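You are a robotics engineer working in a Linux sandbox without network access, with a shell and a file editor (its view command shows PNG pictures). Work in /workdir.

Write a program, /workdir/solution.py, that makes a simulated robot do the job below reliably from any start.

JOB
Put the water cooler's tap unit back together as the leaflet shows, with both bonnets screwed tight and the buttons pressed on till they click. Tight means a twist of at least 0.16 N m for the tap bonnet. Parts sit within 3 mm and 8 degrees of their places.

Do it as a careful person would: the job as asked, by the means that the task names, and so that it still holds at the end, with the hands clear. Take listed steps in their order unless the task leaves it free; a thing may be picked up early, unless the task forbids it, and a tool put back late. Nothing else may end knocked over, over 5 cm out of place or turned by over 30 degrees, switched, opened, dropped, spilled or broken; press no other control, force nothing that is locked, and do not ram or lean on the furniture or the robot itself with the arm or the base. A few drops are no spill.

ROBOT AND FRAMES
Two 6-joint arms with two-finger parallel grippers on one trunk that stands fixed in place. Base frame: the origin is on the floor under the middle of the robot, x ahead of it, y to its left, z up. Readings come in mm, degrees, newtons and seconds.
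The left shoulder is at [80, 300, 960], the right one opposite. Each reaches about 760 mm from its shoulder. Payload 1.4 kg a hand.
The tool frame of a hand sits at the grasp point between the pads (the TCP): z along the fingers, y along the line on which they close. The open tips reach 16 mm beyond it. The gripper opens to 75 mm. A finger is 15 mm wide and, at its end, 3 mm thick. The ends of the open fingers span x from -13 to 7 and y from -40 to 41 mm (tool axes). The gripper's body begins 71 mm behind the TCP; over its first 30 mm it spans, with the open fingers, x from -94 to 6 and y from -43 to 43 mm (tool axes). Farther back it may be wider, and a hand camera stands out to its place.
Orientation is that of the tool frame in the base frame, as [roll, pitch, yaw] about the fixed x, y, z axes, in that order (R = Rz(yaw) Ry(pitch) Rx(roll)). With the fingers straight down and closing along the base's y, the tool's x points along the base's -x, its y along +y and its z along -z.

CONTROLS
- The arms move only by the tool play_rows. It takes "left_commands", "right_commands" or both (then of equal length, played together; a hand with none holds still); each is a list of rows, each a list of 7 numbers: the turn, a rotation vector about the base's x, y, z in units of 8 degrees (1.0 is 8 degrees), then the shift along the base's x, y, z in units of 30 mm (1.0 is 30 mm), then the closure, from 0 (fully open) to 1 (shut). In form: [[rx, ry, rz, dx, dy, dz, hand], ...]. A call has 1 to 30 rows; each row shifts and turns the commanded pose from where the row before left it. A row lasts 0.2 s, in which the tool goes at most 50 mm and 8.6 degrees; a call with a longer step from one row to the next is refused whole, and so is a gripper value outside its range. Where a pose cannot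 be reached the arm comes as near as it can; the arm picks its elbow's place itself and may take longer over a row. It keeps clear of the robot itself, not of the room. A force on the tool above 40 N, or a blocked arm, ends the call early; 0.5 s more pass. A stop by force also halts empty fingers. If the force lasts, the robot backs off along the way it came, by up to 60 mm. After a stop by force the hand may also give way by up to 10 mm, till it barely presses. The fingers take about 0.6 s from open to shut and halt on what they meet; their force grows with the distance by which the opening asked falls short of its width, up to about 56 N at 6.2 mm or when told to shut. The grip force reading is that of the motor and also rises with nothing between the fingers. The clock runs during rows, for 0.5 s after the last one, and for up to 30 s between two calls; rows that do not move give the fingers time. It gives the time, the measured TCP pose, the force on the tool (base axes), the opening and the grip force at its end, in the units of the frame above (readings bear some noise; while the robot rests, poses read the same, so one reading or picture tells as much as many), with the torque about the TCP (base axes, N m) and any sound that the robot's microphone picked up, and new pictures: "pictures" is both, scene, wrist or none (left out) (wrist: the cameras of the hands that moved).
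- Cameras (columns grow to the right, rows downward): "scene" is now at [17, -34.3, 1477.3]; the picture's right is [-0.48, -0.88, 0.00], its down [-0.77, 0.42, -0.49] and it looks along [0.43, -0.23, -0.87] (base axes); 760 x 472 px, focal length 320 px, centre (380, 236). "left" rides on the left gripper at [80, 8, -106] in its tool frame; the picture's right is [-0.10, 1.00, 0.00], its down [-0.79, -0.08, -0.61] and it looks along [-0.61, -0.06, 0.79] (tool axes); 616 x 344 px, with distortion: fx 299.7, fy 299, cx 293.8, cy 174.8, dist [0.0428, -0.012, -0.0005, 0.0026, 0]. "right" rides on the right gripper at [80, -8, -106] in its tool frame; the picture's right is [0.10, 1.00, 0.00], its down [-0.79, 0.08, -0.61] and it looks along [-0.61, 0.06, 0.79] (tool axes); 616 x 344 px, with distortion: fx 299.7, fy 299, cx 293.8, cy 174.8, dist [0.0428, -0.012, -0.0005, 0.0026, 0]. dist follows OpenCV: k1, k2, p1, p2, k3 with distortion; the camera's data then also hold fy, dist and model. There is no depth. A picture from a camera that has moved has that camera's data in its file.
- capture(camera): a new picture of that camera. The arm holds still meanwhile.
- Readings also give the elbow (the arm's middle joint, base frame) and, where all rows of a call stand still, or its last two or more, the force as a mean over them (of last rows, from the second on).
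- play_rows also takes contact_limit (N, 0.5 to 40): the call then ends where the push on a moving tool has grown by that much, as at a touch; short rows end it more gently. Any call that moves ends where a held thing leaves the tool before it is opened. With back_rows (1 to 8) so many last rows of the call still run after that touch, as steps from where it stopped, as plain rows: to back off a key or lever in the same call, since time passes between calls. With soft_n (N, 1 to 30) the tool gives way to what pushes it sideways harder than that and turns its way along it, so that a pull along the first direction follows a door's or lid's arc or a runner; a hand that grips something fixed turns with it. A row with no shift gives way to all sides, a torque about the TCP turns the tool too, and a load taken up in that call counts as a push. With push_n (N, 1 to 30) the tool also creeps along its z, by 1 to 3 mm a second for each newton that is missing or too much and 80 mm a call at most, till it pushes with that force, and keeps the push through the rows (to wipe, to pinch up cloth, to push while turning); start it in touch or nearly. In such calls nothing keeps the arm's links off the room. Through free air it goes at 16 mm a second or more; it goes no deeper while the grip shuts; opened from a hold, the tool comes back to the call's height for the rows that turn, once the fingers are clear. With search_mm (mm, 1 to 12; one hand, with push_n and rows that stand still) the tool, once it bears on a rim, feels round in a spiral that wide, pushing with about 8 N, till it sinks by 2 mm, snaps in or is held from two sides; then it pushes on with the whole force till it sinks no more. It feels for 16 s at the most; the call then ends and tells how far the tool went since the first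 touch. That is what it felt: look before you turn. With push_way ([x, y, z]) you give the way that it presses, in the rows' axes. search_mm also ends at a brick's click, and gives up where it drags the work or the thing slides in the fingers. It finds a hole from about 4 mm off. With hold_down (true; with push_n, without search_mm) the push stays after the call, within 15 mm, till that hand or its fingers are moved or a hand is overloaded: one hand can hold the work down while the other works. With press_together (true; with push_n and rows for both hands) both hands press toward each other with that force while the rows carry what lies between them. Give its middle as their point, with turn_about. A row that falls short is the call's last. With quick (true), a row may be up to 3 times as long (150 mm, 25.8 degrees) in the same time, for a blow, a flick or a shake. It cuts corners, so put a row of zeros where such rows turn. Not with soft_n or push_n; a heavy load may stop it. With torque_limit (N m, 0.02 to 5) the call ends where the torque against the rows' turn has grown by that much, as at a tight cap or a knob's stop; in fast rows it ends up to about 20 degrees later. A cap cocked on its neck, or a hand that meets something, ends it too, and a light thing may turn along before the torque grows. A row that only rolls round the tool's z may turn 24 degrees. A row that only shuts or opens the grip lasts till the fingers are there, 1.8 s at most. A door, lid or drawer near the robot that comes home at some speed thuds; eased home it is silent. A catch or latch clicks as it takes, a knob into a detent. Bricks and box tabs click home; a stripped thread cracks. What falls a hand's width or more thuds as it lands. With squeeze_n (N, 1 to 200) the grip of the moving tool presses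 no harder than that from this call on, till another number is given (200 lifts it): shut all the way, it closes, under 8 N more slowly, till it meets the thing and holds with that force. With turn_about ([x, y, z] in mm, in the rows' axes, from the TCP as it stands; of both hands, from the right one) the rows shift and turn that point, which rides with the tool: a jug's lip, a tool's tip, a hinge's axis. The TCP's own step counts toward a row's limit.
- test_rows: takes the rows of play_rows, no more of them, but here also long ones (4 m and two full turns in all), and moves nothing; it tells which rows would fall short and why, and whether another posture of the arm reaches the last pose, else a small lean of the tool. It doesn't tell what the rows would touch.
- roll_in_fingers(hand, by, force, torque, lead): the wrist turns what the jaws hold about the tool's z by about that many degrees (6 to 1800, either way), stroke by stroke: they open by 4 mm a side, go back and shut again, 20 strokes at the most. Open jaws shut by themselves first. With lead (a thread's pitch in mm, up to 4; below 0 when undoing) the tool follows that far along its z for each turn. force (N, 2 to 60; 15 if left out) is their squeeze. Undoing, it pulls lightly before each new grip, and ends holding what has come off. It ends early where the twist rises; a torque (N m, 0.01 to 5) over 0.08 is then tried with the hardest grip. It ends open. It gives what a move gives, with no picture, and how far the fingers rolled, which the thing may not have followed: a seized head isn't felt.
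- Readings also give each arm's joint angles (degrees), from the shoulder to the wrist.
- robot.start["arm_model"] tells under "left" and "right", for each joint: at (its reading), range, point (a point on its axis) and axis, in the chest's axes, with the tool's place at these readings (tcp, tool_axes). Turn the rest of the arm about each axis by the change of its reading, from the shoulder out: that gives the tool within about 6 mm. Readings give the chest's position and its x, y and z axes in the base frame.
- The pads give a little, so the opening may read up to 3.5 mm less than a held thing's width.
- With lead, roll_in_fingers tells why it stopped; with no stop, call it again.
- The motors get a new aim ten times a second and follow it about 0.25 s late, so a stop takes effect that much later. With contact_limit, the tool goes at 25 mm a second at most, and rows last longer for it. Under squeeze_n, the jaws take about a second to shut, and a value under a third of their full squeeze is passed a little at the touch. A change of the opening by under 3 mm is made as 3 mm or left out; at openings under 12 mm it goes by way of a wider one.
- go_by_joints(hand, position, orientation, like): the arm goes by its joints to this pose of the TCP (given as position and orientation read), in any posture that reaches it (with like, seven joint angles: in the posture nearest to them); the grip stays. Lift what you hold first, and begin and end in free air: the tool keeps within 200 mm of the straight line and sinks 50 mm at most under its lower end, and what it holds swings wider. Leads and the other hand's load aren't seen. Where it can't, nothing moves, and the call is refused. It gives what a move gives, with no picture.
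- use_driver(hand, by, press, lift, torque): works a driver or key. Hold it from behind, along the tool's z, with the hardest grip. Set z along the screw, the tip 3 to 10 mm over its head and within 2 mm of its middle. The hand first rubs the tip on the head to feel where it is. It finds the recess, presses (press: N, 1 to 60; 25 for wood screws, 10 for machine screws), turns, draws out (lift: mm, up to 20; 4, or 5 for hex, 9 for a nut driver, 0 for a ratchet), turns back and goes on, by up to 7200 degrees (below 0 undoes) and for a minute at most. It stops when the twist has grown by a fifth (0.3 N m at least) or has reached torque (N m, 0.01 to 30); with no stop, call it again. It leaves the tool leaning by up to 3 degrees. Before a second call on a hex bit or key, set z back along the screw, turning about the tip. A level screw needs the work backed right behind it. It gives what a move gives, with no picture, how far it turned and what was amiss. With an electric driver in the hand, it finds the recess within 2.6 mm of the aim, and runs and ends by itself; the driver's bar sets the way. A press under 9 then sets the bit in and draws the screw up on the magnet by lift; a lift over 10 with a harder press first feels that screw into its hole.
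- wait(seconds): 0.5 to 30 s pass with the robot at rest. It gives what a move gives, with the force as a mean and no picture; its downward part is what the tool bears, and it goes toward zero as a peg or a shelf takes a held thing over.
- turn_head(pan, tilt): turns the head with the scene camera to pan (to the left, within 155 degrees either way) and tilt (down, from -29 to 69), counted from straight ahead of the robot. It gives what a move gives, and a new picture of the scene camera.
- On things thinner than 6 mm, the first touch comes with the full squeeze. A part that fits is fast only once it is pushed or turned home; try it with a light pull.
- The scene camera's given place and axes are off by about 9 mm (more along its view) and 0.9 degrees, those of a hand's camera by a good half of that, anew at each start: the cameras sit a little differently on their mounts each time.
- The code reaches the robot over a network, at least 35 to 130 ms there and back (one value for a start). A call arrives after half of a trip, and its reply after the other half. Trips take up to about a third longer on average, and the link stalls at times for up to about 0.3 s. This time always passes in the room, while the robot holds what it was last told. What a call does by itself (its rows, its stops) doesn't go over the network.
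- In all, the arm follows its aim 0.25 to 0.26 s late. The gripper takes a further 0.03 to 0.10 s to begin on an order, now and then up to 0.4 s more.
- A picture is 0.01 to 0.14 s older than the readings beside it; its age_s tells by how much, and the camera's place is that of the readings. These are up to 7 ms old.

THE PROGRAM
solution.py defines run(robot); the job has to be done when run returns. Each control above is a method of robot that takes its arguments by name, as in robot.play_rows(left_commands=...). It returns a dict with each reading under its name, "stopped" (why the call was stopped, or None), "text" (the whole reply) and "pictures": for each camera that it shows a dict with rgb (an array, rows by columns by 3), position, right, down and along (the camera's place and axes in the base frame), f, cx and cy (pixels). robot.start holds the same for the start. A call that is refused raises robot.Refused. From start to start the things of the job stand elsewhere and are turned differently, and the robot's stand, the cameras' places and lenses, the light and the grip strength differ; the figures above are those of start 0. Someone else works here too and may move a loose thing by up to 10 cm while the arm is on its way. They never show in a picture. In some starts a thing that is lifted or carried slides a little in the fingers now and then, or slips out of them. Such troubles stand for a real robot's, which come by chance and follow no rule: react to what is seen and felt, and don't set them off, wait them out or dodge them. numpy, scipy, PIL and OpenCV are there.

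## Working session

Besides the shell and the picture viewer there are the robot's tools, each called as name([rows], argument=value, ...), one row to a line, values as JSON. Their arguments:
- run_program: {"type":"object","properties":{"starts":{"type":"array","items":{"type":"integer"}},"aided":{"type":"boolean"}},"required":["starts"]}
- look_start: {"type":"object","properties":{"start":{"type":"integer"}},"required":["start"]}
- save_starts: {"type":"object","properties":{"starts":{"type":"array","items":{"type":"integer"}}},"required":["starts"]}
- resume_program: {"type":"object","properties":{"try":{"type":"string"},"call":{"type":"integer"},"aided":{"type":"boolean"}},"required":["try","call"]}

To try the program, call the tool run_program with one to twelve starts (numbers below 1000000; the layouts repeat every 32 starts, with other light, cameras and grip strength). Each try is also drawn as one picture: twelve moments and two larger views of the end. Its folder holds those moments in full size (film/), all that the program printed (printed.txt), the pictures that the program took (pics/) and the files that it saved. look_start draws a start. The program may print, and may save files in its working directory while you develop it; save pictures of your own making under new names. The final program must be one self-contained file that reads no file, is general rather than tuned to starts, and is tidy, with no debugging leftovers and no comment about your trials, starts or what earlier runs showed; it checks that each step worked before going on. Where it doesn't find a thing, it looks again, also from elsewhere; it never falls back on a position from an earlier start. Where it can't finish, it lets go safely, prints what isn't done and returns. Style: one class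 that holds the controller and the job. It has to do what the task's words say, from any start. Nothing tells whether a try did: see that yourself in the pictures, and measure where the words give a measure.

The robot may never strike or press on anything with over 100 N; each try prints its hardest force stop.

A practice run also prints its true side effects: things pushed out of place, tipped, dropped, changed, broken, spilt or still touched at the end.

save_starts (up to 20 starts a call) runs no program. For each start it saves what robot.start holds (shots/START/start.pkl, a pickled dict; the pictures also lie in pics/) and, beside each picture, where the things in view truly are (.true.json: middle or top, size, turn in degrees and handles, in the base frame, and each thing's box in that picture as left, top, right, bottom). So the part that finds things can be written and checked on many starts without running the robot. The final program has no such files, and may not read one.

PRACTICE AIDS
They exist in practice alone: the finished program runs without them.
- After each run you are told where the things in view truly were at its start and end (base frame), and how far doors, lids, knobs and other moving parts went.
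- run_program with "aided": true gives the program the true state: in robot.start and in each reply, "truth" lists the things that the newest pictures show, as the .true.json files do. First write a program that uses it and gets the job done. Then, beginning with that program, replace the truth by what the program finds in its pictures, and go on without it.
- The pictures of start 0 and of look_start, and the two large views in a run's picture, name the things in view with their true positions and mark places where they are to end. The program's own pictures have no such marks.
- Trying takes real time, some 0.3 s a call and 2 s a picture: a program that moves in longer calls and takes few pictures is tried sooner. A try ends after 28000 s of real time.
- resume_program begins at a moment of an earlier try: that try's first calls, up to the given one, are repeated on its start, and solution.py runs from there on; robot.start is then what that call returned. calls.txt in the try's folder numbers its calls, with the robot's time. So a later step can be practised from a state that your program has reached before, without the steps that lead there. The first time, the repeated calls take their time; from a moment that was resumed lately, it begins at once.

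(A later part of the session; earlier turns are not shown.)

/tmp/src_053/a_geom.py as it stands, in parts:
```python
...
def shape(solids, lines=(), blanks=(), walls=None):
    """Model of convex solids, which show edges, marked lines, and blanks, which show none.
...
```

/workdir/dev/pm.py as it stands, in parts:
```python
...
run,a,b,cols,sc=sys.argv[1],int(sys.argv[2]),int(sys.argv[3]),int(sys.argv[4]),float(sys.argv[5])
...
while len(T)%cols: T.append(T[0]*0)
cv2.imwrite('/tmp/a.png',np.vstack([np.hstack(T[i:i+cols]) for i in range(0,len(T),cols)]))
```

```bash
cd /workdir && cat > dev/ends.py <<'E'
import sys,glob,cv2,numpy as np
ims=[]
for r in sys.argv[1:]:
    f=sorted(glob.glob(f'/workdir/runs/{r}/film/*.png'))[-1]; im=cv2.imread(f); h,w=im.shape[:2]
    im=im[int(h*.22):int(h*.70),int(w*.22):int(w*.80)]; im=cv2.convertScaleAbs(im,alpha=230/np.percentile(im,99.5))
    im=cv2.resize(im,(800,412),interpolation=cv2.INTER_CUBIC); ims.append(cv2.putText(im,r,(6,24),0,.8,(0,255,255),2))
while len(ims)%2: ims.append(0*ims[0])
cv2.imwrite('/tmp/a.png',np.vstack([np.hstack(ims[i:i+2]) for i in range(0,len(ims),2)]))
E
rm -f /tmp/a.png; python3 dev/ends.py 053_start517 053_start518 053_start519 053_start520 053_start521 053_start522 053_start523 053_start546; cat dev/pm.py; ls runs/053_start522/pics | grep -c png; ls runs/053_start522/pics | grep png | tail -3
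```

```text
# pm.py RUN a b cols scale : montage of raw pics of a run between numbers
import cv2,glob,os,sys,numpy as np
run,a,b,cols,sc=sys.argv[1],int(sys.argv[2]),int(sys.argv[3]),int(sys.argv[4]),float(sys.argv[5])
num=lambda f:int(os.path.basename(f).split('_')[0])
fs=sorted([f for f in glob.glob(f'/workdir/runs/{run}/pics/*.png') if a<=num(f)<=b],key=num); T=[]
for f in fs:
    im=cv2.imread(f); im=cv2.convertScaleAbs(im,alpha=235/max(60,np.percentile(im,99)))
    if 'scene' not in f: im=im[::-1,::-1]
    im=cv2.resize(im,(int(616*sc),int(344*sc)),interpolation=cv2.INTER_AREA); cv2.putText(im,os.path.basename(f)[:-4],(4,16),0,.55,(0,255,255),2); T.append(im)
while len(T)%cols: T.append(T[0]*0)
cv2.imwrite('/tmp/a.png',np.vstack([np.hstack(T[i:i+cols]) for i in range(0,len(T),cols)]))
615
990_left.png
991_right.png
998_left.png
```

View /tmp/a.png

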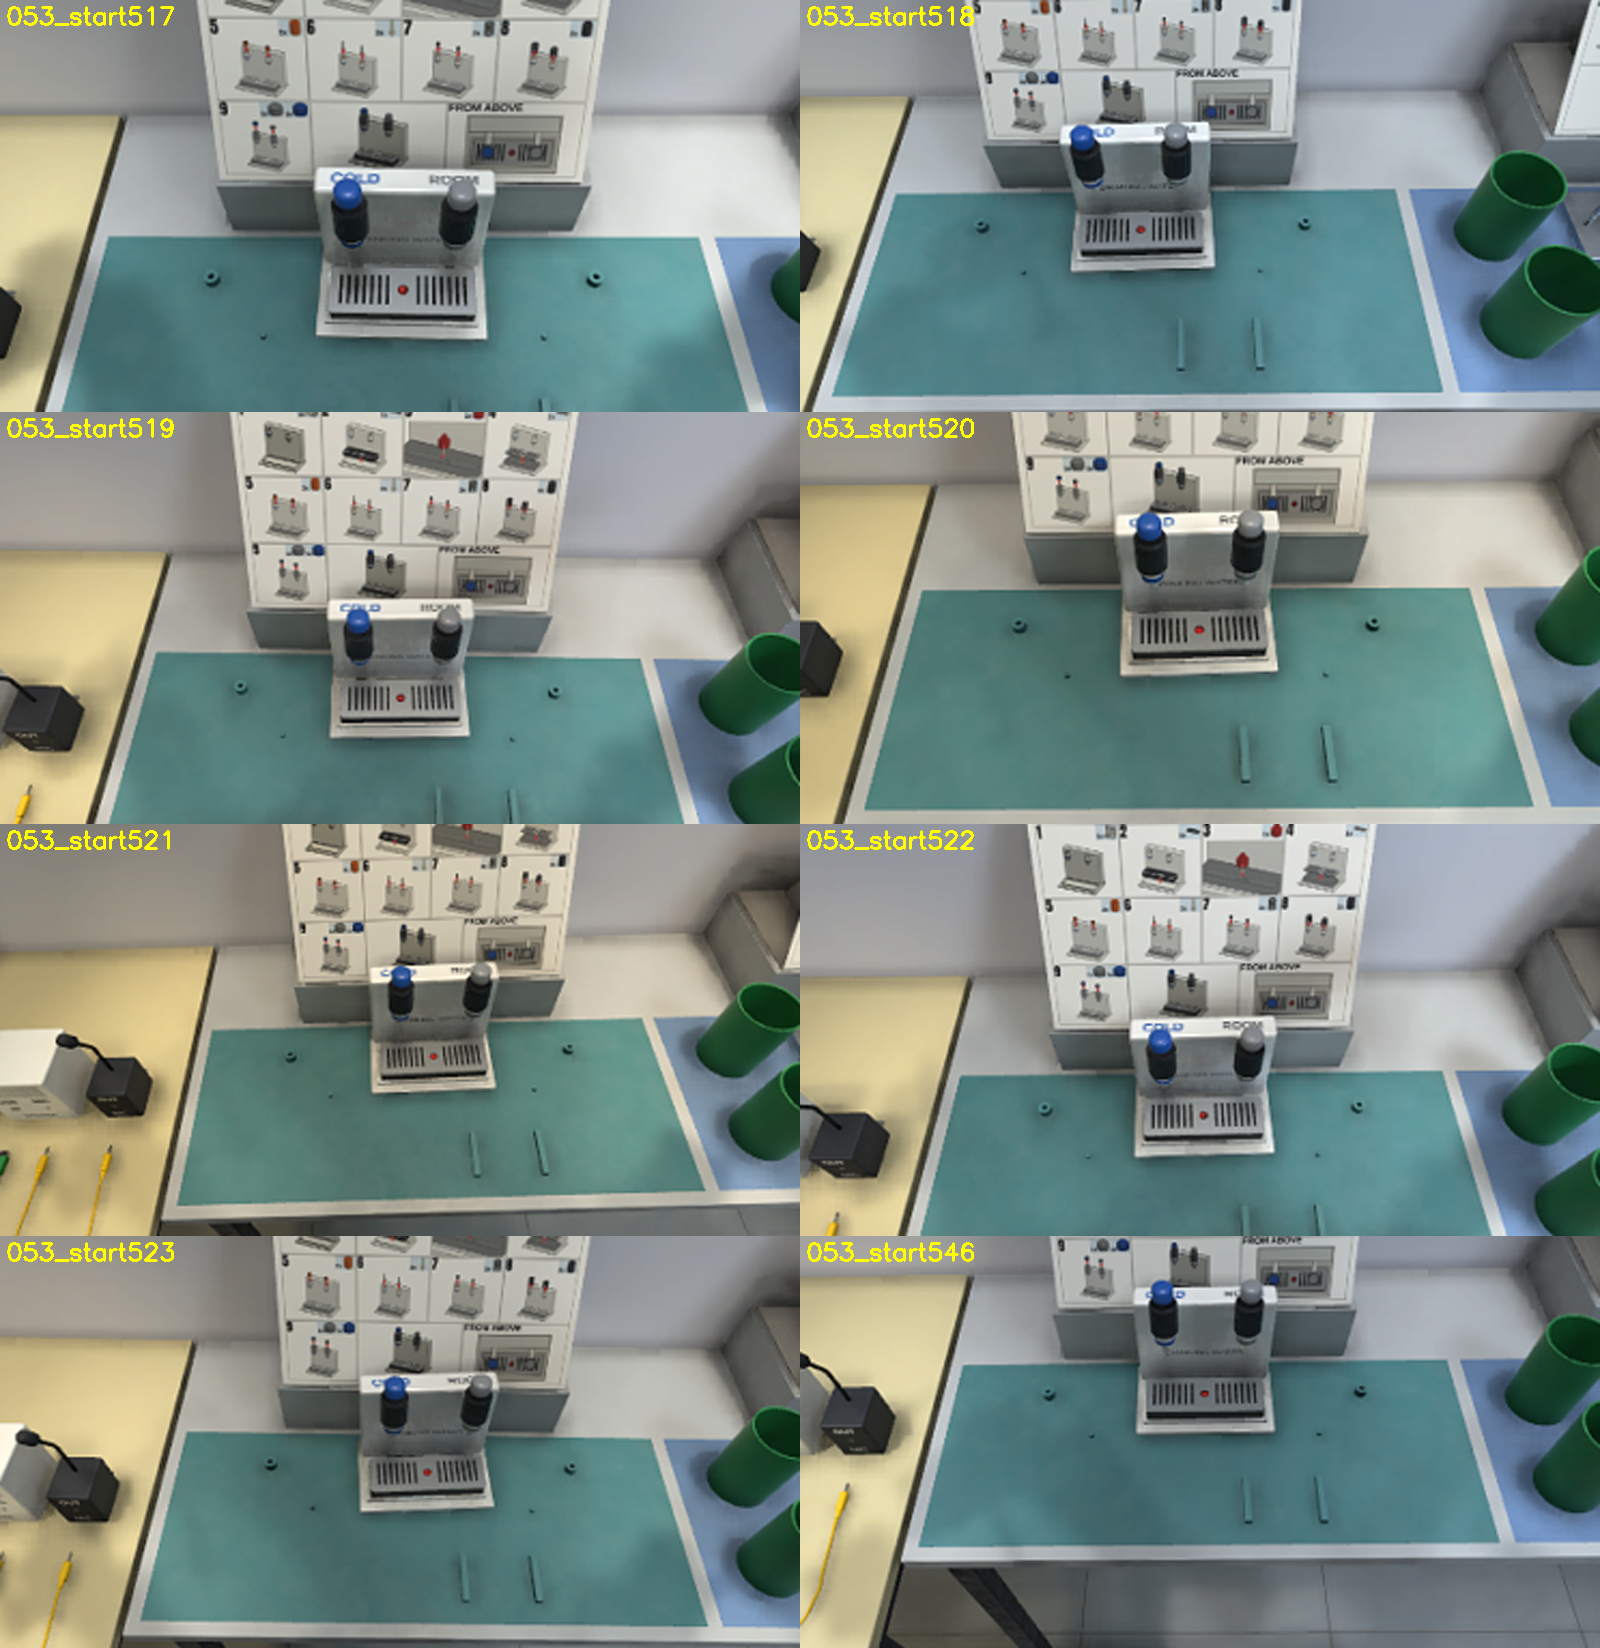

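```bash
cd /workdir && awk '$2>2250 && $2<3150 && /capture/' runs/053_start522/calls.txt | awk '{printf "%s:%d ",$1,$2}'; echo; ls -d runs/04[789]* runs/052* | tr '\n' ' '; echo; for r in runs/04[89]*; do echo $r; grep -h "twist\|INSTALLED bonnet" $r/dev.txt 2>/dev/null | grep -B2 "INSTALLED bonnet" | cut -c1-130; done | head -70
```

```text
1208:2250 1214:2273 1219:2277 1222:2280 1230:2289 1233:2302 1237:2310 1238:2310 1239:2311 1240:2311 1243:2314 1244:2314 1253:2322 1254:2322 1259:2327 1260:2327 1269:2335 1270:2336 1294:2355 1295:2356 1297:2358 1298:2358 1299:2359 1300:2359 1309:2367 1310:2367 1319:2375 1320:2376 1329:2384 1330:2384 1339:2392 1340:2392 1371:2418 1372:2418 1374:2420 1375:2421 1376:2421 1377:2421 1383:2449 1385:2451 1394:2460 1399:2482 1402:2485 1404:2488 1411:2496 1413:2499 1418:2512 1419:2512 1420:2512 1421:2513 1435:2524 1436:2525 1439:2529 1440:2529 1447:2562 1451:2566 1454:2569 1464:2579 1468:2596 1472:2603 1473:2603 1474:2604 1475:2604 1481:2610 1482:2610 1490:2618 1491:2618 1498:2625 1499:2625 1502:2629 1503:2629 1513:2639 1514:2640 1517:2644 1518:2644 1524:2671 1528:2675 1535:2681 1544:2690 1547:2702 1551:2715 1552:2716 1553:2716 1554:2716 1557:2719 1558:2719 1561:2722 1562:2723 1565:2726 1566:2726 1569:2729 1570:2729 1577:2735 1578:2736 1581:2738 1582:2738 1591:2745 1592:2745 1601:2752 1602:2752 1611:2759 1612:2759 1637:2780 1638:2780 1651:2822 1657:2828 1660:2830 1671:2852 1681:2874 1690:2895 1699:2915 1708:2936 1720:2960 1729:2980 1738:3002 1747:3023 1759:3045 1770:3067 1776:3080 1778:3086 1787:3101 1789:3103 1796:3110 1798:3111 1805:3119 1811:3144 1813:3147 1815:3149 
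runs/047_start326 runs/047_start329 runs/048_start416 runs/048_start417 runs/048_start418 runs/048_start419 runs/048_start420 runs/048_start423 runs/048_start424 runs/048_start426 runs/048_start428 runs/048_start429 runs/048_start430 runs/048_start432 runs/049_start429 runs/052_start416 
runs/048_start416
  twist #930 24 of 90 True [1.5, -0.6, 0.1] [0.08, 0.15, -0.1] unit [-1.2  0.6] 1.4
  twist #941 1 of 12 True [0.2, 0.4, -0.8] [0.03, 0.08, -0.04] unit [-1.  -0.1] 1.1
 INSTALLED bonnet 1
--
  twist #1262 1 of 50 True [-0.1, 1.2, -0.7] [-0.05, -0.08, -0.01] unit [-1.  0.] 0.9
  twist #1273 0 of 12 True [-1.5, 2.6, -2.7] [-0.01, -0.17, -0.02] unit [-1.3  0. ] 1.1
 INSTALLED bonnet -1
runs/048_start417
  twist #835 33 of 90 True [-0.7, -0.7, 1.2] [-0.02, 0.04, -0.13] unit [-0.6  0.3] -1.7
  twist #846 1 of 12 True [-0.2, -0.5, 1.0] [-0.08, 0.0, 0.0] unit [-0.  -0.6] -0.5
 INSTALLED bonnet 1
--
  twist #1084 61 of 90 True [-0.7, 0.1, 2.2] [0.16, -0.02, -0.14] unit [-0.9  0.2] -0.2
  twist #1092 1 of 12 True [0.1, 0.5, 0.5] [-0.15, 0.21, 0.05] unit [-0.8 -0.2] -0.3
 INSTALLED bonnet -1
runs/048_start418
runs/048_start419
  twist #839 17 of 90 True [0.4, 0.7, -0.3] [0.09, 0.1, -0.07] unit [1.3 0. ] 1.0
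  twist #850 4 of 12 True [1.4, 1.0, 0.5] [0.02, 0.13, -0.03] unit [ 1.4 -0. ] 1.1
 INSTALLED bonnet 1
--
  twist #1137 87 of 90 True [-2.0, 1.0, 3.0] [0.44, -0.06, 0.12] unit [-3.7 -1.4] 1.6
  twist #1148 1 of 12 True [-0.1, 1.1, -2.1] [0.26, 0.02, 0.15] unit [-2.3 -1.3] 0.6
 INSTALLED bonnet -1
runs/048_start420
  twist #798 21 of 90 True [2.3, -0.3, -1.9] [0.1, -0.05, -0.15] unit [-0.8  0.2] 0.1
  twist #809 1 of 12 True [1.7, 0.4, 0.4] [-0.03, 0.19, 0.12] unit [-1.   0.1] 0.2
 INSTALLED bonnet 1
--
  twist #1051 58 of 90 True [-2.1, -0.6, 3.1] [0.0, 0.12, -0.08] unit [-0.8 -0.5] -0.4
  twist #1062 2 of 12 True [0.1, 1.1, -0.1] [-0.18, 0.09, 0.1] unit [-1.  -0.6] -0.4
 INSTALLED bonnet -1
runs/048_start423
runs/048_start424
  twist #718 18 of 90 True [-0.1, 2.0, -1.5] [0.02, 0.15, -0.08] unit [-1.7  2.3] 0.3
  twist #729 8 of 12 True [0.3, 0.9, 0.9] [0.05, 0.03, -0.02] unit [-0.7  6.4] -0.5
 INSTALLED bonnet 1
--
  twist #914 58 of 90 True [-1.3, 2.5, 2.2] [0.21, -0.07, -0.1] unit [-1.9  1. ] 1.0
  twist #924 1 of 12 True [-0.1, 0.2, 1.0] [0.01, 0.01, 0.01] unit [-2.2  0.3] 1.0
 INSTALLED bonnet -1
runs/048_start426
  twist #847 27 of 90 True [1.1, 0.2, 0.7] [0.17, 0.23, -0.2] unit [-0.3 -0.3] 0.4
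  twist #858 2 of 12 True [0.5, 0.5, 0.8] [0.02, 0.08, 0.06] unit [-0.  -0.4] 0.5
 INSTALLED bonnet 1
--
  twist #1126 21 of 90 True [0.9, -0.2, -0.1] [0.11, 0.05, -0.07] unit [-1.9 -0. ] 0.8
  twist #1137 5 of 12 True [-0.2, 0.1, 0.7] [0.04, 0.03, 0.03] unit [-2.2 -0.8] 0.6
 INSTALLED bonnet -1
runs/048_start428
  twist #732 18 of 90 True [1.0, -0.1, -0.5] [0.02, -0.05, -0.09] unit [-1.2  0.6] 0.3
  twist #741 7 of 12 True [0.6, -0.4, 0.8] [0.12, 0.14, 0.1] unit [-1.1  0.5] 0.5
 INSTALLED bonnet 1
--
  twist #1014 58 of 90 True [-1.8, 0.9, 3.0] [0.11, -0.04, -0.11] unit [-2.  0.] 1.0
  twist #1024 1 of 12 True [-0.8, -0.1, 0.1] [0.11, 0.03, -0.05] unit [-2.2 -0.6] 0.9
 INSTALLED bonnet -1
runs/048_start429
runs/048_start430
runs/048_start432
runs/049_start429
```

```bash
cd /workdir && cat > /tmp/pick.py <<'E'
import cv2,glob,sys,numpy as np
run=sys.argv[1]; T=[]
for n in map(int,sys.argv[2:]):
    f=glob.glob(f'/workdir/runs/{run}/pics/{n:03d}_*.png')[0]; im=cv2.imread(f); im=cv2.convertScaleAbs(im,alpha=235/max(60,np.percentile(im,99)))
    if 'scene' not in f: im=im[::-1,::-1]
    im=cv2.resize(im,(616,344)); cv2.putText(im,f.split('/')[-1][:-4],(4,18),0,.6,(0,255,255),2); T.append(im)
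while len(T)%3: T.append(T[0]*0)
cv2.imwrite('/tmp/a.png',np.vstack([np.hstack(T[i:i+3]) for i in range(0,len(T),3)]))
E
rm -f /tmp/a.png; python3 /tmp/pick.py 053_start522 1374 1375 1376 1439 1440 1517 1518 1551 1552; grep -h "^ *!#" runs/048_start416/dev.txt | grep -i "torque\|twist" | tail -4 | cut -c1-220
```

```text
  !#940 stopped in row 4 (left hand): the torque grew by the amount asked; the commanded pose is now the measured one
  !#1242 stopped in row 15 (left hand): the torque grew by the amount asked; the commanded pose is now the measured one
  !#1261 stopped in row 3 (left hand): the torque grew by the amount asked; the commanded pose is now the measured one
  !#1272 stopped in row 4 (left hand): the torque grew by the amount asked; the commanded pose is now the measured oneTraceback (most recent call last):
  File "/tmp/pick.py", line 4, in <module>
    f=glob.glob(f'/workdir/runs/{run}/pics/{n:03d}_*.png')[0]; im=cv2.imread(f); im=cv2.convertScaleAbs(im,alpha=235/max(60,np.percentile(im,99)))
      ~~~~~~~~~~~~~~~~~~~~~~~~~~~~~~~~~~~~~~~~~~~~~~~~~~~~^^^
IndexError: list index out of range
```

View /tmp/a.png

```text
The path /tmp/a.png does not exist. Please provide a valid path.
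```

```bash
cd /workdir && python3 - <<'E' > /tmp/nums
import glob,os
run='runs/053_start522'
P=sorted(int(os.path.basename(f).split('_')[0]) for f in glob.glob(run+'/pics/*.png'))
P=[p for p in P if p]
C=[int(l.split()[0]) for l in open(run+'/calls.txt') if 'capture' in l or 'turn_head' in l]
import sys; print(len(P),len(C),P[:6],C[:6],P[-3:],C[-3:],file=sys.stderr)
m=dict(zip(C,P)); print(*[m[c] for c in (1374,1375,1376,1439,1440,1517,1518,1551,1552)])
E
cat /tmp/nums; rm -f /tmp/a.png; python3 /tmp/pick.py 053_start522 $(cat /tmp/nums)
```

```text
1435 1436 1437 1501 1502 1580 1581 1615 1616612 612 [4, 7, 9, 14, 17, 19] [3, 5, 7, 10, 12, 14] [2523, 2526, 2527] [2452, 2455, 2456]
```

View /tmp/a.png

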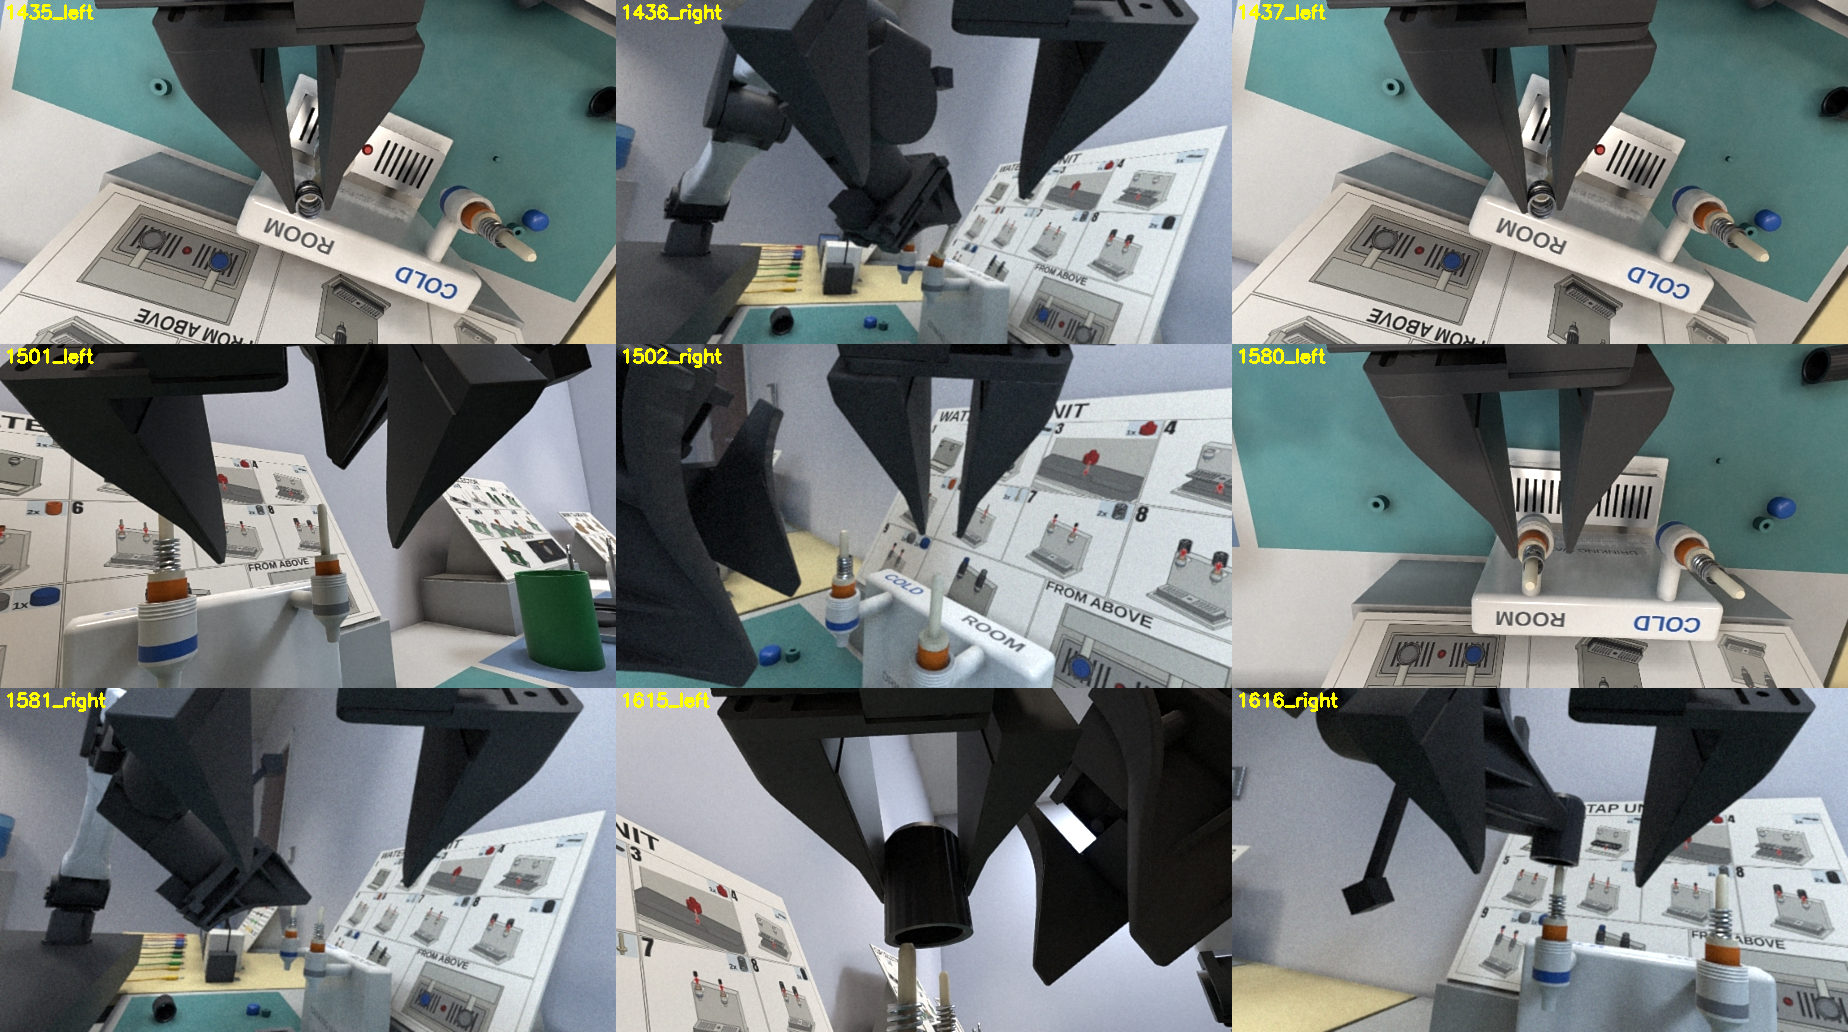

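```bash
cd /workdir && python3 - <<'E'
import glob,re
n=0; odd=[]
for f in sorted(glob.glob('runs/0[2-5]*/dev.txt')):
    L=[l.strip() for l in open(f) if l.strip().startswith(('twist','INSTALLED bonnet'))]
    for i,l in enumerate(L):
        if l.startswith('INSTALLED') and i>1:
            n+=1
            if not('of 12 True' in L[i-1]): odd.append((f,L[i-3:i]))
print(n,len(odd))
for f,l in odd[-10:]: print(f); print(*['   '+x[:120] for x in l],sep='\n')
E
grep -ril "drag" dev/*.md dev/*.txt *.md *.txt 2>/dev/null | head
```

```text
90 0
```

```bash
cd /workdir && sed -n 1,30p solution.py; grep -n "open(\|pickle\|import \|print(" solution.py; grep -n -i "start [0-9]\|trial\|earlier run\|debug\|TODO\|truth" solution.py; grep -c "^class " solution.py; grep -n "#" solution.py | grep -v "# ---" | cut -c1-140 | head -70
```

```text
"""Reassembles the tap unit of a water cooler with two soft arms and their cameras.

Edge models of the unit and its parts are fitted to the pictures. One Kalman filter learns from those fits where
every thing is and how far the arms' readings are off, so that each grasp and each joining is steered by sight.

Lengths are in mm and poses are 4 x 4 matrices. Angles are in radians; tilts, leans and tolerances are in degrees.
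"""
from collections import Counter
from functools import partial
from itertools import product
from types import SimpleNamespace

import cv2
import numpy as np
from scipy.spatial import ConvexHull
from scipy.spatial.transform import Rotation

DEG = np.pi / 180
X, Y, Z = np.eye(3)
HANDS = ('left', 'right')
TABLE = 740.0


# ---------------------------------------------------------------- poses

def skew(v):
    return np.array([[0, -v[2], v[1]], [v[2], 0, -v[0]], [-v[1], v[0], 0]])


def turn(vector):
8:from collections import Counter
9:from functools import partial
10:from itertools import product
11:from types import SimpleNamespace
13:import cv2
14:import numpy as np
15:from scipy.spatial import ConvexHull
16:from scipy.spatial.transform import Rotation
2368:            print(f'Trouble: {trouble}')
2382:        print('Not done: ' + ', '.join(name for name, _ in self.to_do) if self.to_do else 'The tap unit is assembled.')
1
363:# A thing's origin is the middle of its foot, z up. The unit's origin is under its pan's middle,
364:# x towards its back wall.
433:# Balls that cover the arm up to the gripper: joint, centre in that joint's frame, radius.
441:# Kept clear, in the mat's frame: the wall, the leaflet and its stand, the next workplaces.
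451:# Sockets, pegs and rails that belong to the mat.
462:# The joints read wrong by about this much, but such that the tool's place is right in one posture.
470:# How far each joint moves the hand per radian, and the room that a way should leave, or else may.
473:# Free play to either side, which the arm's weight takes up in all but the first joint.
529:# Height of each part's foot in the unit, and how far it sinks from first touch to there.
532:# The middle of the pads in the tool's frame.
534:# How far a part may be tilted on its way under the taps, how far the hand may bank to take it, and the grip (N).
547:# How the parts are laid out, then how else they can come to lie.
556:# Colours as logarithms against the mat's (brightness, red, blue), and how far the hues may stray.
561:# The least change of shade along a spring that shows its coils.
567:# In the mat's frame: the table's front edge, the cells that are searched, and the places to look at.
574:# Heights on the unit where a part can come to lie, and how far these shelves reach from the pan's middle.
583:# The leaflet's steps: the part and its tap (1 is cold, on the left; 0 is the drip tray).
587:# What each part rests on or slides over.
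589:# What has to stand in a tap before a part goes on.
591:# The fingers' room to either side of a part, their opening between strokes and for a drag, and a drag's leans.
603:# A tray part enters so far behind, inward of and above its place, and is then drawn forward in steps.
606:# Height over its seat at which a part has entered, the offsets that feel for the way in, and the pushes after (N).
611:# How far above and behind its place a part may be let go, and how far off it may then sit (sideways, up, tilt).
```

run_program(starts=[524,525,526,527,528,544])

```text
start 524: the program ran to its end; ended at 2091 s after 1222 calls; force stops 0; side effects: none; picture: runs/054_start524/film.png
truly, at the start (base frame, mm): tap seal middle [352.0, 262.0, 751.0], turned -58.0 degrees; tap plunger middle [378.0, 205.0, 766.0], turned -60.0 degrees; tap spring middle [410.0, 165.0, 748.0], turned -139.0 degrees; tap seal middle [222.0, 79.0, 751.0], turned 140.0 degrees; tap plunger middle [559.0, -329.0, 766.0], turned -161.0 degrees; tap spring middle [514.0, -365.0, 748.0], turned 128.0 degrees; drip pan middle [304.0, 102.0, 752.0], turned -84.0 degrees; drip float middle [360.0, -199.0, 752.0], turned -93.0 degrees; drip grille middle [282.0, -123.0, 755.0], turned -89.0 degrees; tap bonnet middle [423.0, 267.0, 757.0], turned -152.0 degrees; blue tap button middle [249.0, 290.0, 748.0], turned -85.0 degrees; tap bonnet middle [387.0, -404.0, 757.0], turned 88.0 degrees; grey tap button middle [433.0, -277.0, 748.0], turned -100.0 degrees; cup tube middle [452.0, -515.0, 805.0], turned -90.0 degrees; cup tube middle [308.0, -515.0, 805.0], turned -90.0 degrees; cooler tap unit middle [460.0, -20.0, 829.0], turned -90.0 degrees
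truly, at the end (base frame, mm): tap plunger middle [439.0, 30.0, 943.0], turned -78.0 degrees; tap plunger middle [441.0, -74.0, 943.0], turned -128.0 degrees; drip pan middle [439.0, -23.0, 764.0], turned -88.0 degrees; drip grille middle [439.0, -23.0, 775.0], turned -88.0 degrees; tap bonnet middle [439.0, 30.0, 932.0], turned 163.0 degrees; blue tap button middle [439.0, 30.0, 970.0], turned -122.0 degrees; tap bonnet middle [442.0, -74.0, 932.0], turned 131.0 degrees; grey tap button middle [441.0, -74.0, 970.0], turned -69.0 degrees; cup tube middle [308.0, -515.0, 805.0], turned -90.0 degrees; cup tube middle [452.0, -515.0, 805.0], turned -90.0 degrees; yellow plug middle [289.0, 477.0, 745.0], turned -90.0 degrees; yellow plug middle [289.0, 573.0, 745.0], turned -90.0 degrees; yellow lead middle [168.0, 525.0, 743.0]; green plug middle [287.0, 637.0, 745.0], turned -90.0 degrees; top plate middle [295.0, -800.0, 761.0], turned -90.0 degrees; cup collector base middle [460.0, -800.0, 824.0], turned -90.0 degrees
Trouble: the pan slipped out
Trouble: the grille slipped out
Trouble: the grille slipped out
The tap unit is assembled.

start 525: the program ran to its end; ended at 2205 s after 1279 calls; force stops 0; side effects: none; picture: runs/054_start525/film.png
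truly, at the start (base frame, mm): tap seal middle [294.0, 161.0, 751.0], turned 107.0 degrees; tap plunger middle [340.0, 359.0, 766.0], turned -88.0 degrees; tap spring middle [313.0, 201.0, 748.0], turned 58.0 degrees; tap seal middle [384.0, -110.0, 751.0], turned -95.0 degrees; tap plunger middle [318.0, -293.0, 766.0], turned 20.0 degrees; tap spring middle [331.0, -203.0, 748.0], turned -22.0 degrees; drip pan middle [231.0, 274.0, 752.0], turned -85.0 degrees; drip float middle [331.0, -118.0, 752.0], turned 54.0 degrees; drip grille middle [235.0, -75.0, 755.0], turned -90.0 degrees; tap bonnet middle [270.0, 88.0, 757.0], turned -161.0 degrees; blue tap button middle [412.0, 292.0, 748.0], turned -41.0 degrees; tap bonnet middle [507.0, -367.0, 757.0], turned 96.0 degrees; grey tap button middle [265.0, -206.0, 748.0], turned -19.0 degrees; cup tube middle [402.0, -465.0, 805.0], turned -90.0 degrees; cup tube middle [258.0, -465.0, 805.0], turned -90.0 degrees; cooler tap unit middle [410.0, 30.0, 829.0], turned -90.0 degrees
truly, at the end (base frame, mm): drip pan middle [392.0, 30.0, 764.0], turned -90.0 degrees; drip grille middle [392.0, 30.0, 775.0], turned -90.0 degrees; tap bonnet middle [392.0, -21.0, 932.0], turned -93.0 degrees; blue tap button middle [393.0, 83.0, 970.0], turned -53.0 degrees; tap bonnet middle [393.0, 83.0, 932.0], turned -129.0 degrees; grey tap button middle [392.0, -20.0, 970.0], turned 10.0 degrees; cup tube middle [258.0, -465.0, 805.0], turned -90.0 degrees; cup tube middle [402.0, -465.0, 805.0], turned -90.0 degrees; yellow plug middle [239.0, 527.0, 745.0], turned -90.0 degrees; yellow plug middle [239.0, 623.0, 745.0], turned -90.0 degrees; green plug middle [237.0, 687.0, 745.0], turned -90.0 degrees; yellow lead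 middle [118.0, 575.0, 743.0]; top plate middle [245.0, -750.0, 761.0], turned -90.0 degrees; cup collector base middle [410.0, -750.0, 824.0], turned -90.0 degrees; cup collector leaflet middle [594.0, -750.0, 973.0], turned -90.0 degrees
Trouble: the pan slipped out
The tap unit is assembled.

start 526: the program ran to its end; ended at 2109 s after 1264 calls; force stops 0; side effects: none; picture: runs/054_start526/film.png
truly, at the start (base frame, mm): tap seal middle [449.0, 138.0, 751.0], turned -89.0 degrees; tap plunger middle [419.0, 309.0, 766.0], turned -50.0 degrees; tap spring middle [319.0, -66.0, 748.0], turned 122.0 degrees; tap seal middle [575.0, -213.0, 751.0], turned -71.0 degrees; tap plunger middle [466.0, -281.0, 766.0], turned 23.0 degrees; tap spring middle [444.0, -126.0, 748.0], turned 11.0 degrees; drip pan middle [383.0, 124.0, 752.0], turned 97.0 degrees; drip float middle [485.0, -209.0, 752.0], turned 148.0 degrees; drip grille middle [385.0, -125.0, 755.0], turned -90.0 degrees; tap bonnet middle [567.0, 162.0, 757.0], turned -148.0 degrees; blue tap button middle [457.0, 61.0, 748.0], turned 12.0 degrees; tap bonnet middle [384.0, -362.0, 757.0], turned -141.0 degrees; grey tap button middle [596.0, -271.0, 748.0], turned -40.0 degrees; cooler tap unit middle [560.0, -20.0, 829.0], turned -90.0 degrees; cup tube middle [408.0, -515.0, 805.0], turned -90.0 degrees
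truly, at the end (base frame, mm): tap plunger middle [541.0, -73.0, 943.0], turned 87.0 degrees; tap plunger middle [539.0, 32.0, 943.0], turned 51.0 degrees; drip pan middle [539.0, -21.0, 764.0], turned 91.0 degrees; drip grille middle [538.0, -22.0, 775.0], turned -89.0 degrees; tap bonnet middle [541.0, -73.0, 932.0], turned 146.0 degrees; blue tap button middle [539.0, 32.0, 970.0], turned 11.0 degrees; tap bonnet middle [539.0, 31.0, 932.0], turned -134.0 degrees; grey tap button middle [541.0, -73.0, 970.0], turned 11.0 degrees; cup tube middle [408.0, -515.0, 805.0], turned -90.0 degrees; yellow lead middle [268.0, 525.0, 743.0]; yellow plug middle [389.0, 477.0, 745.0], turned -90.0 degrees; yellow plug middle [389.0, 573.0, 745.0], turned -90.0 degrees; green plug middle [386.0, 637.0, 745.0], turned -90.0 degrees; cup tube middle [552.0, -515.0, 805.0], turned -90.0 degrees; top plate middle [395.0, -800.0, 761.0], turned -90.0 degrees
Trouble: the plunger slipped out
The tap unit is assembled.

start 527: the program ran to its end; ended at 2024 s after 1169 calls; force stops 0; side effects: none; picture: runs/054_start527/film.png
truly, at the start (base frame, mm): tap seal middle [357.0, 263.0, 751.0], turned 99.0 degrees; tap spring middle [491.0, 234.0, 748.0], turned 8.0 degrees; tap seal middle [456.0, -81.0, 751.0], turned 151.0 degrees; tap plunger middle [533.0, -326.0, 766.0], turned 92.0 degrees; tap spring middle [412.0, -260.0, 748.0], turned 12.0 degrees; drip pan middle [391.0, 97.0, 752.0], turned 171.0 degrees; drip float middle [555.0, -274.0, 752.0], turned 127.0 degrees; drip grille middle [385.0, -75.0, 755.0], turned -90.0 degrees; tap bonnet middle [423.0, 372.0, 757.0], turned -70.0 degrees; blue tap button middle [592.0, 236.0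, 748.0], turned -92.0 degrees; tap bonnet middle [695.0, -238.0, 757.0], turned -29.0 degrees; grey tap button middle [511.0, -110.0, 748.0], turned -17.0 degrees; cup tube middle [408.0, -465.0, 805.0], turned -90.0 degrees; cup tube middle [552.0, -465.0, 805.0], turned -90.0 degrees; cooler tap unit middle [560.0, 30.0, 829.0], turned -90.0 degrees
truly, at the end (base frame, mm): tap plunger middle [540.0, 81.0, 943.0], turned -99.0 degrees; tap plunger middle [541.0, -24.0, 944.0], turned 127.0 degrees; drip pan middle [540.0, 29.0, 764.0], turned 91.0 degrees; drip grille middle [540.0, 28.0, 775.0], turned -88.0 degrees; tap bonnet middle [540.0, 80.0, 932.0], turned 174.0 degrees; blue tap button middle [540.0, 81.0, 970.0], turned -130.0 degrees; tap bonnet middle [542.0, -24.0, 932.0], turned 98.0 degrees; grey tap button middle [542.0, -24.0, 970.0], turned -3.0 degrees; cup tube middle [408.0, -465.0, 805.0], turned -90.0 degrees; yellow lead middle [268.0, 575.0, 743.0]; yellow plug middle [389.0, 527.0, 745.0], turned -90.0 degrees; yellow plug middle [389.0, 623.0, 745.0], turned -90.0 degrees; cup tube middle [552.0, -465.0, 805.0], turned -90.0 degrees; green plug middle [387.0, 687.0, 745.0], turned -90.0 degrees; top plate middle [395.0, -750.0, 761.0], turned -90.0 degrees
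Trouble: the hand did not reach the bonnet
Trouble: the bonnet has moved
The tap unit is assembled.

start 528: the program ran to its end; ended at 1935 s after 1080 calls; force stops 0; side effects: none; picture: runs/054_start528/film.png
truly, at the start (base frame, mm): tap seal middle [608.0, 248.0, 751.0], turned 120.0 degrees; tap plunger middle [498.0, 175.0, 766.0], turned -90.0 degrees; tap seal middle [453.0, -424.0, 751.0], turned 68.0 degrees; tap plunger middle [616.0, -258.0, 766.0], turned 51.0 degrees; tap spring middle [489.0, -214.0, 748.0], turned 42.0 degrees; drip pan middle [346.0, 105.0, 752.0], turned 100.0 degrees; drip float middle [514.0, -324.0, 752.0], turned -108.0 degrees; drip grille middle [385.0, -125.0, 755.0], turned -90.0 degrees; tap bonnet middle [588.0, 166.0, 757.0], turned -114.0 degrees; blue tap button middle [456.0, -106.0, 748.0], turned 63.0 degrees; tap bonnet middle [613.0, -396.0, 757.0], turned -174.0 degrees; grey tap button middle [444.0, -253.0, 748.0], turned -105.0 degrees; cup tube middle [408.0, -515.0, 805.0], turned -90.0 degrees; cup tube middle [552.0, -515.0, 805.0], turned -90.0 degrees; cooler tap unit middle [560.0, -20.0, 829.0], turned -90.0 degrees
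truly, at the end (base frame, mm): tap plunger middle [541.0, 31.0, 943.0], turned -97.0 degrees; tap plunger middle [543.0, -73.0, 943.0], turned 86.0 degrees; drip pan middle [541.0, -22.0, 764.0], turned 91.0 degrees; drip grille middle [540.0, -22.0, 775.0], turned 91.0 degrees; tap bonnet middle [540.0, 31.0, 932.0], turned 177.0 degrees; blue tap button middle [541.0, 31.0, 970.0], turned 66.0 degrees; tap bonnet middle [542.0, -73.0, 932.0], turned 130.0 degrees; grey tap button middle [543.0, -73.0, 970.0], turned -64.0 degrees; cup tube middle [408.0, -515.0, 805.0], turned -90.0 degrees; yellow lead middle [268.0, 525.0, 743.0]; yellow plug middle [389.0, 477.0, 745.0], turned -90.0 degrees; yellow plug middle [389.0, 573.0, 745.0], turned -90.0 degrees; green plug middle [386.0, 637.0, 745.0], turned -90.0 degrees; cup tube middle [552.0, -515.0, 805.0], turned -90.0 degrees; top plate middle [395.0, -800.0, 761.0], turned -90.0 degrees
Trouble: the float has moved
Trouble: the float has moved
The tap unit is assembled.

start 544: the program ran to its end; ended at 2981 s after 2020 calls; force stops 0; side effects: none; picture: runs/054_start544/film.png
truly, at the start (base frame, mm): tap seal middle [565.0, 106.0, 751.0], turned -132.0 degrees; tap plunger middle [505.0, 157.0, 766.0], turned -169.0 degrees; tap spring middle [456.0, 158.0, 748.0], turned -100.0 degrees; tap seal middle [406.0, -385.0, 751.0], turned 129.0 degrees; tap plunger middle [372.0, -343.0, 766.0], turned 73.0 degrees; tap spring middle [500.0, -284.0, 748.0], turned -3.0 degrees; drip pan middle [452.0, 33.0, 752.0], turned 54.0 degrees; drip float middle [507.0, -236.0, 752.0], turned 45.0 degrees; drip grille middle [435.0, -225.0, 755.0], turned -90.0 degrees; tap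 bonnet middle [652.0, 32.0, 757.0], turned -96.0 degrees; blue tap button middle [605.0, 199.0, 748.0], turned -157.0 degrees; tap bonnet middle [651.0, -333.0, 757.0], turned -178.0 degrees; grey tap button middle [530.0, -377.0, 748.0], turned 10.0 degrees; yellow lead middle [318.0, 425.0, 743.0]; yellow plug middle [439.0, 377.0, 745.0], turned -90.0 degrees; cup tube middle [458.0, -615.0, 805.0], turned -90.0 degrees
truly, at the end (base frame, mm): tap plunger middle [592.0, -174.0, 943.0], turned 49.0 degrees; drip pan middle [591.0, -122.0, 764.0], turned 92.0 degrees; drip grille middle [592.0, -122.0, 775.0], turned 92.0 degrees; tap bonnet middle [592.0, -174.0, 932.0], turned -90.0 degrees; blue tap button middle [589.0, -70.0, 970.0], turned 176.0 degrees; tap bonnet middle [589.0, -70.0, 932.0], turned 165.0 degrees; grey tap button middle [592.0, -174.0, 970.0], turned 167.0 degrees; yellow lead middle [318.0, 425.0, 743.0]; green plug middle [436.0, 537.0, 745.0], turned -90.0 degrees; yellow plug middle [439.0, 473.0, 745.0], turned -90.0 degrees; cup tube middle [458.0, -615.0, 805.0], turned -90.0 degrees; yellow plug middle [439.0, 377.0, 745.0], turned -90.0 degrees; cup tube middle [602.0, -615.0, 805.0], turned -90.0 degrees
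Trouble: the hand did not reach the seal
Trouble: the spring slipped out
Trouble: the spring has moved
Trouble: the hand did not reach the bonnet
Trouble: the bonnet lies the other way round
Trouble: the hand did not reach the bonnet
Trouble: the grey button slipped out
The tap unit is assembled.
```

```bash
cd /workdir && cmp solution.py runs/054_start544/solution.py && cmp solution.py runs/053_start517/solution.py && echo same; rm -f /tmp/a.png; python3 dev/ends.py 054_start524 054_start525 054_start526 054_start527 054_start528 054_start544; for s in 053_start521 053_start522 053_start523 053_start546 054_start524 054_start525 054_start526 054_start527 054_start528 054_start544 053_start517 053_start518 053_start519 053_start520; do echo $s $(grep -c "slipped out" runs/$s/printed.txt); done
```

```text
same
053_start521 0
053_start522 2
053_start523 0
053_start546 1
054_start524 3
054_start525 1
054_start526 1
054_start527 0
054_start528 0
054_start544 2
053_start517 0
053_start518 0
053_start519 0
053_start520 0
```

View /tmp/a.png

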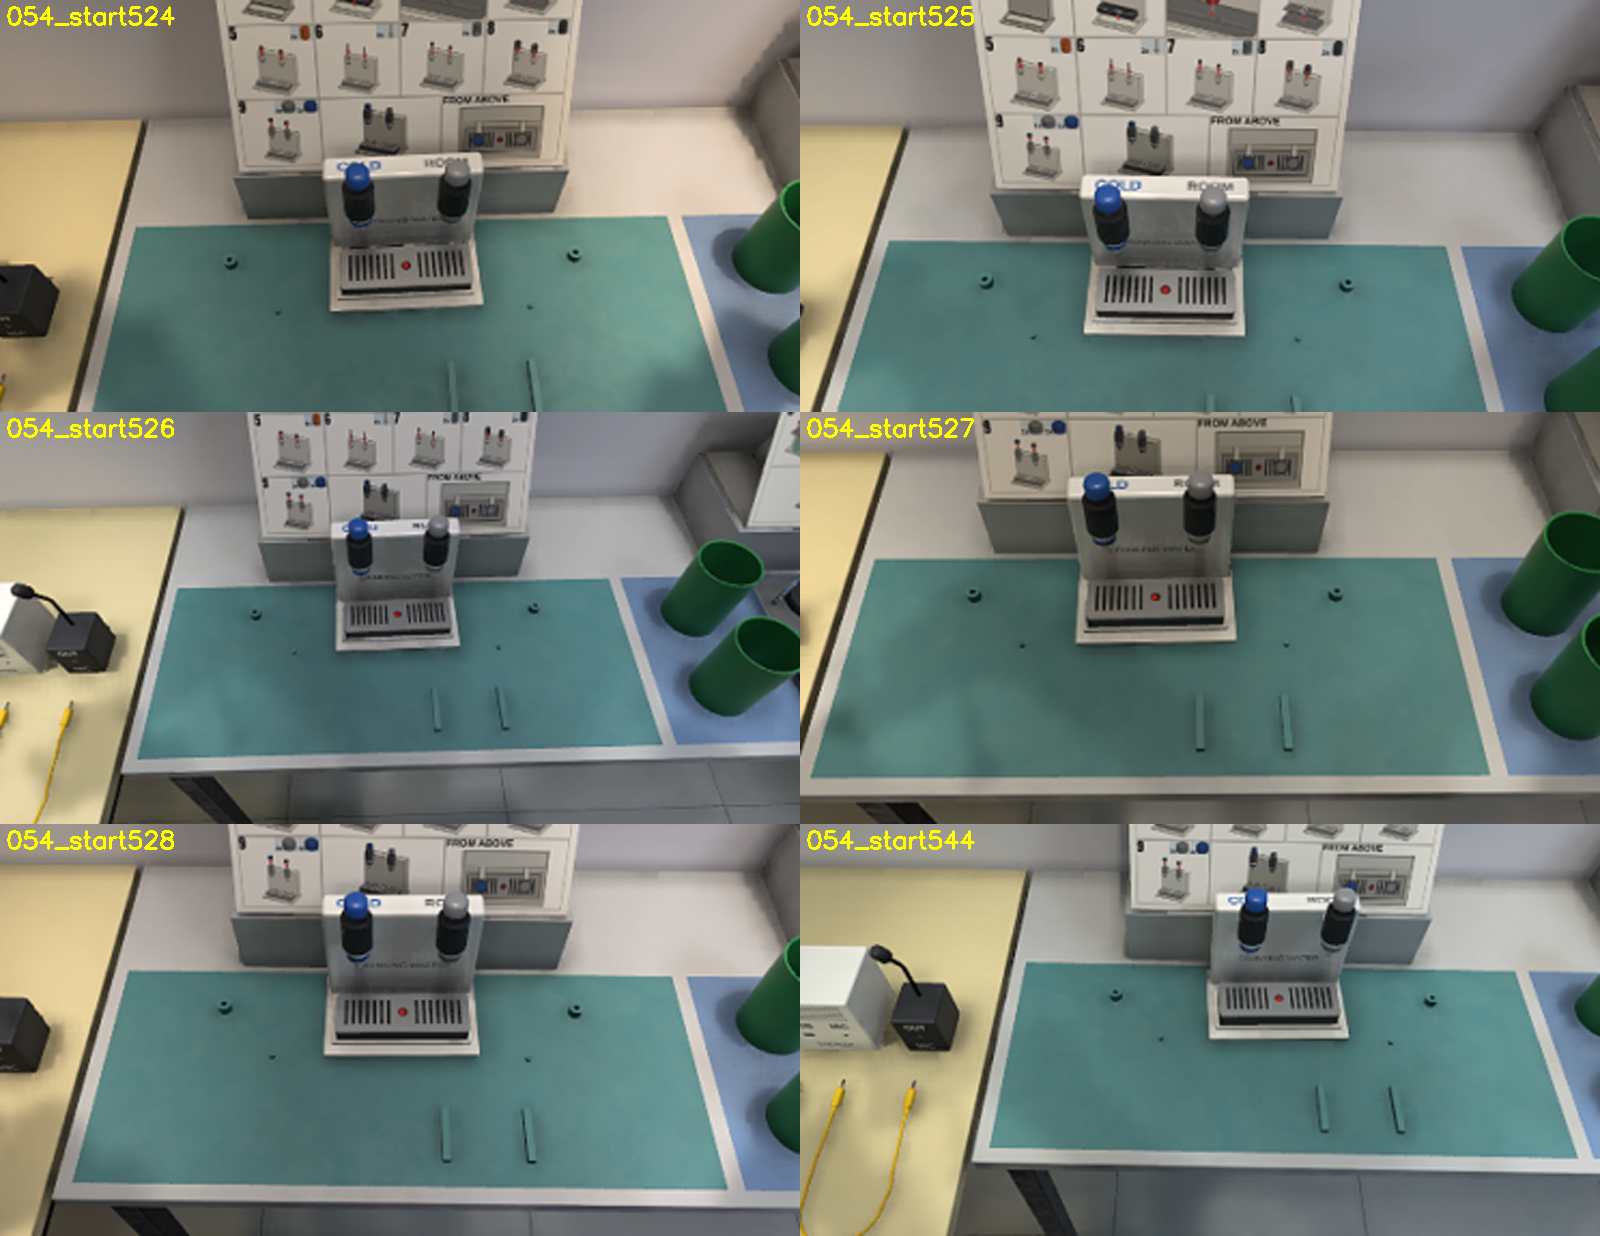

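```bash
cd /workdir && python3 - <<'E'
import glob,os,cv2,numpy as np
T=[]
for run,a,b in (('054_start544',.47,.74),('054_start526',.50,.66)):
    fs=sorted([f for f in glob.glob(f'runs/{run}/pics/*.png') if 'scene' not in f],key=lambda f:int(os.path.basename(f).split('_')[0]))
    fs=fs[int(a*len(fs)):int(b*len(fs))]
    def orange(f):
        im=cv2.imread(f).astype(int); return ((im[...,2]>1.55*im[...,1])&(im[...,1]>1.6*im[...,0])&(im[...,2]>50)).sum()
    for chunk in np.array_split(fs,6):
        f=max(chunk,key=orange); im=cv2.imread(f); im=cv2.convertScaleAbs(im,alpha=235/max(60,np.percentile(im,99)))[::-1,::-1].copy()
        T.append(cv2.putText(im,run[-3:]+' '+os.path.basename(f)[:-4],(4,18),0,.6,(0,255,255),2))
if os.path.exists('/tmp/a.png'): os.remove('/tmp/a.png')
cv2.imwrite('/tmp/a.png',np.vstack([np.hstack(T[i:i+3]) for i in range(0,12,3)]))
E
```

```text
(no output)
```

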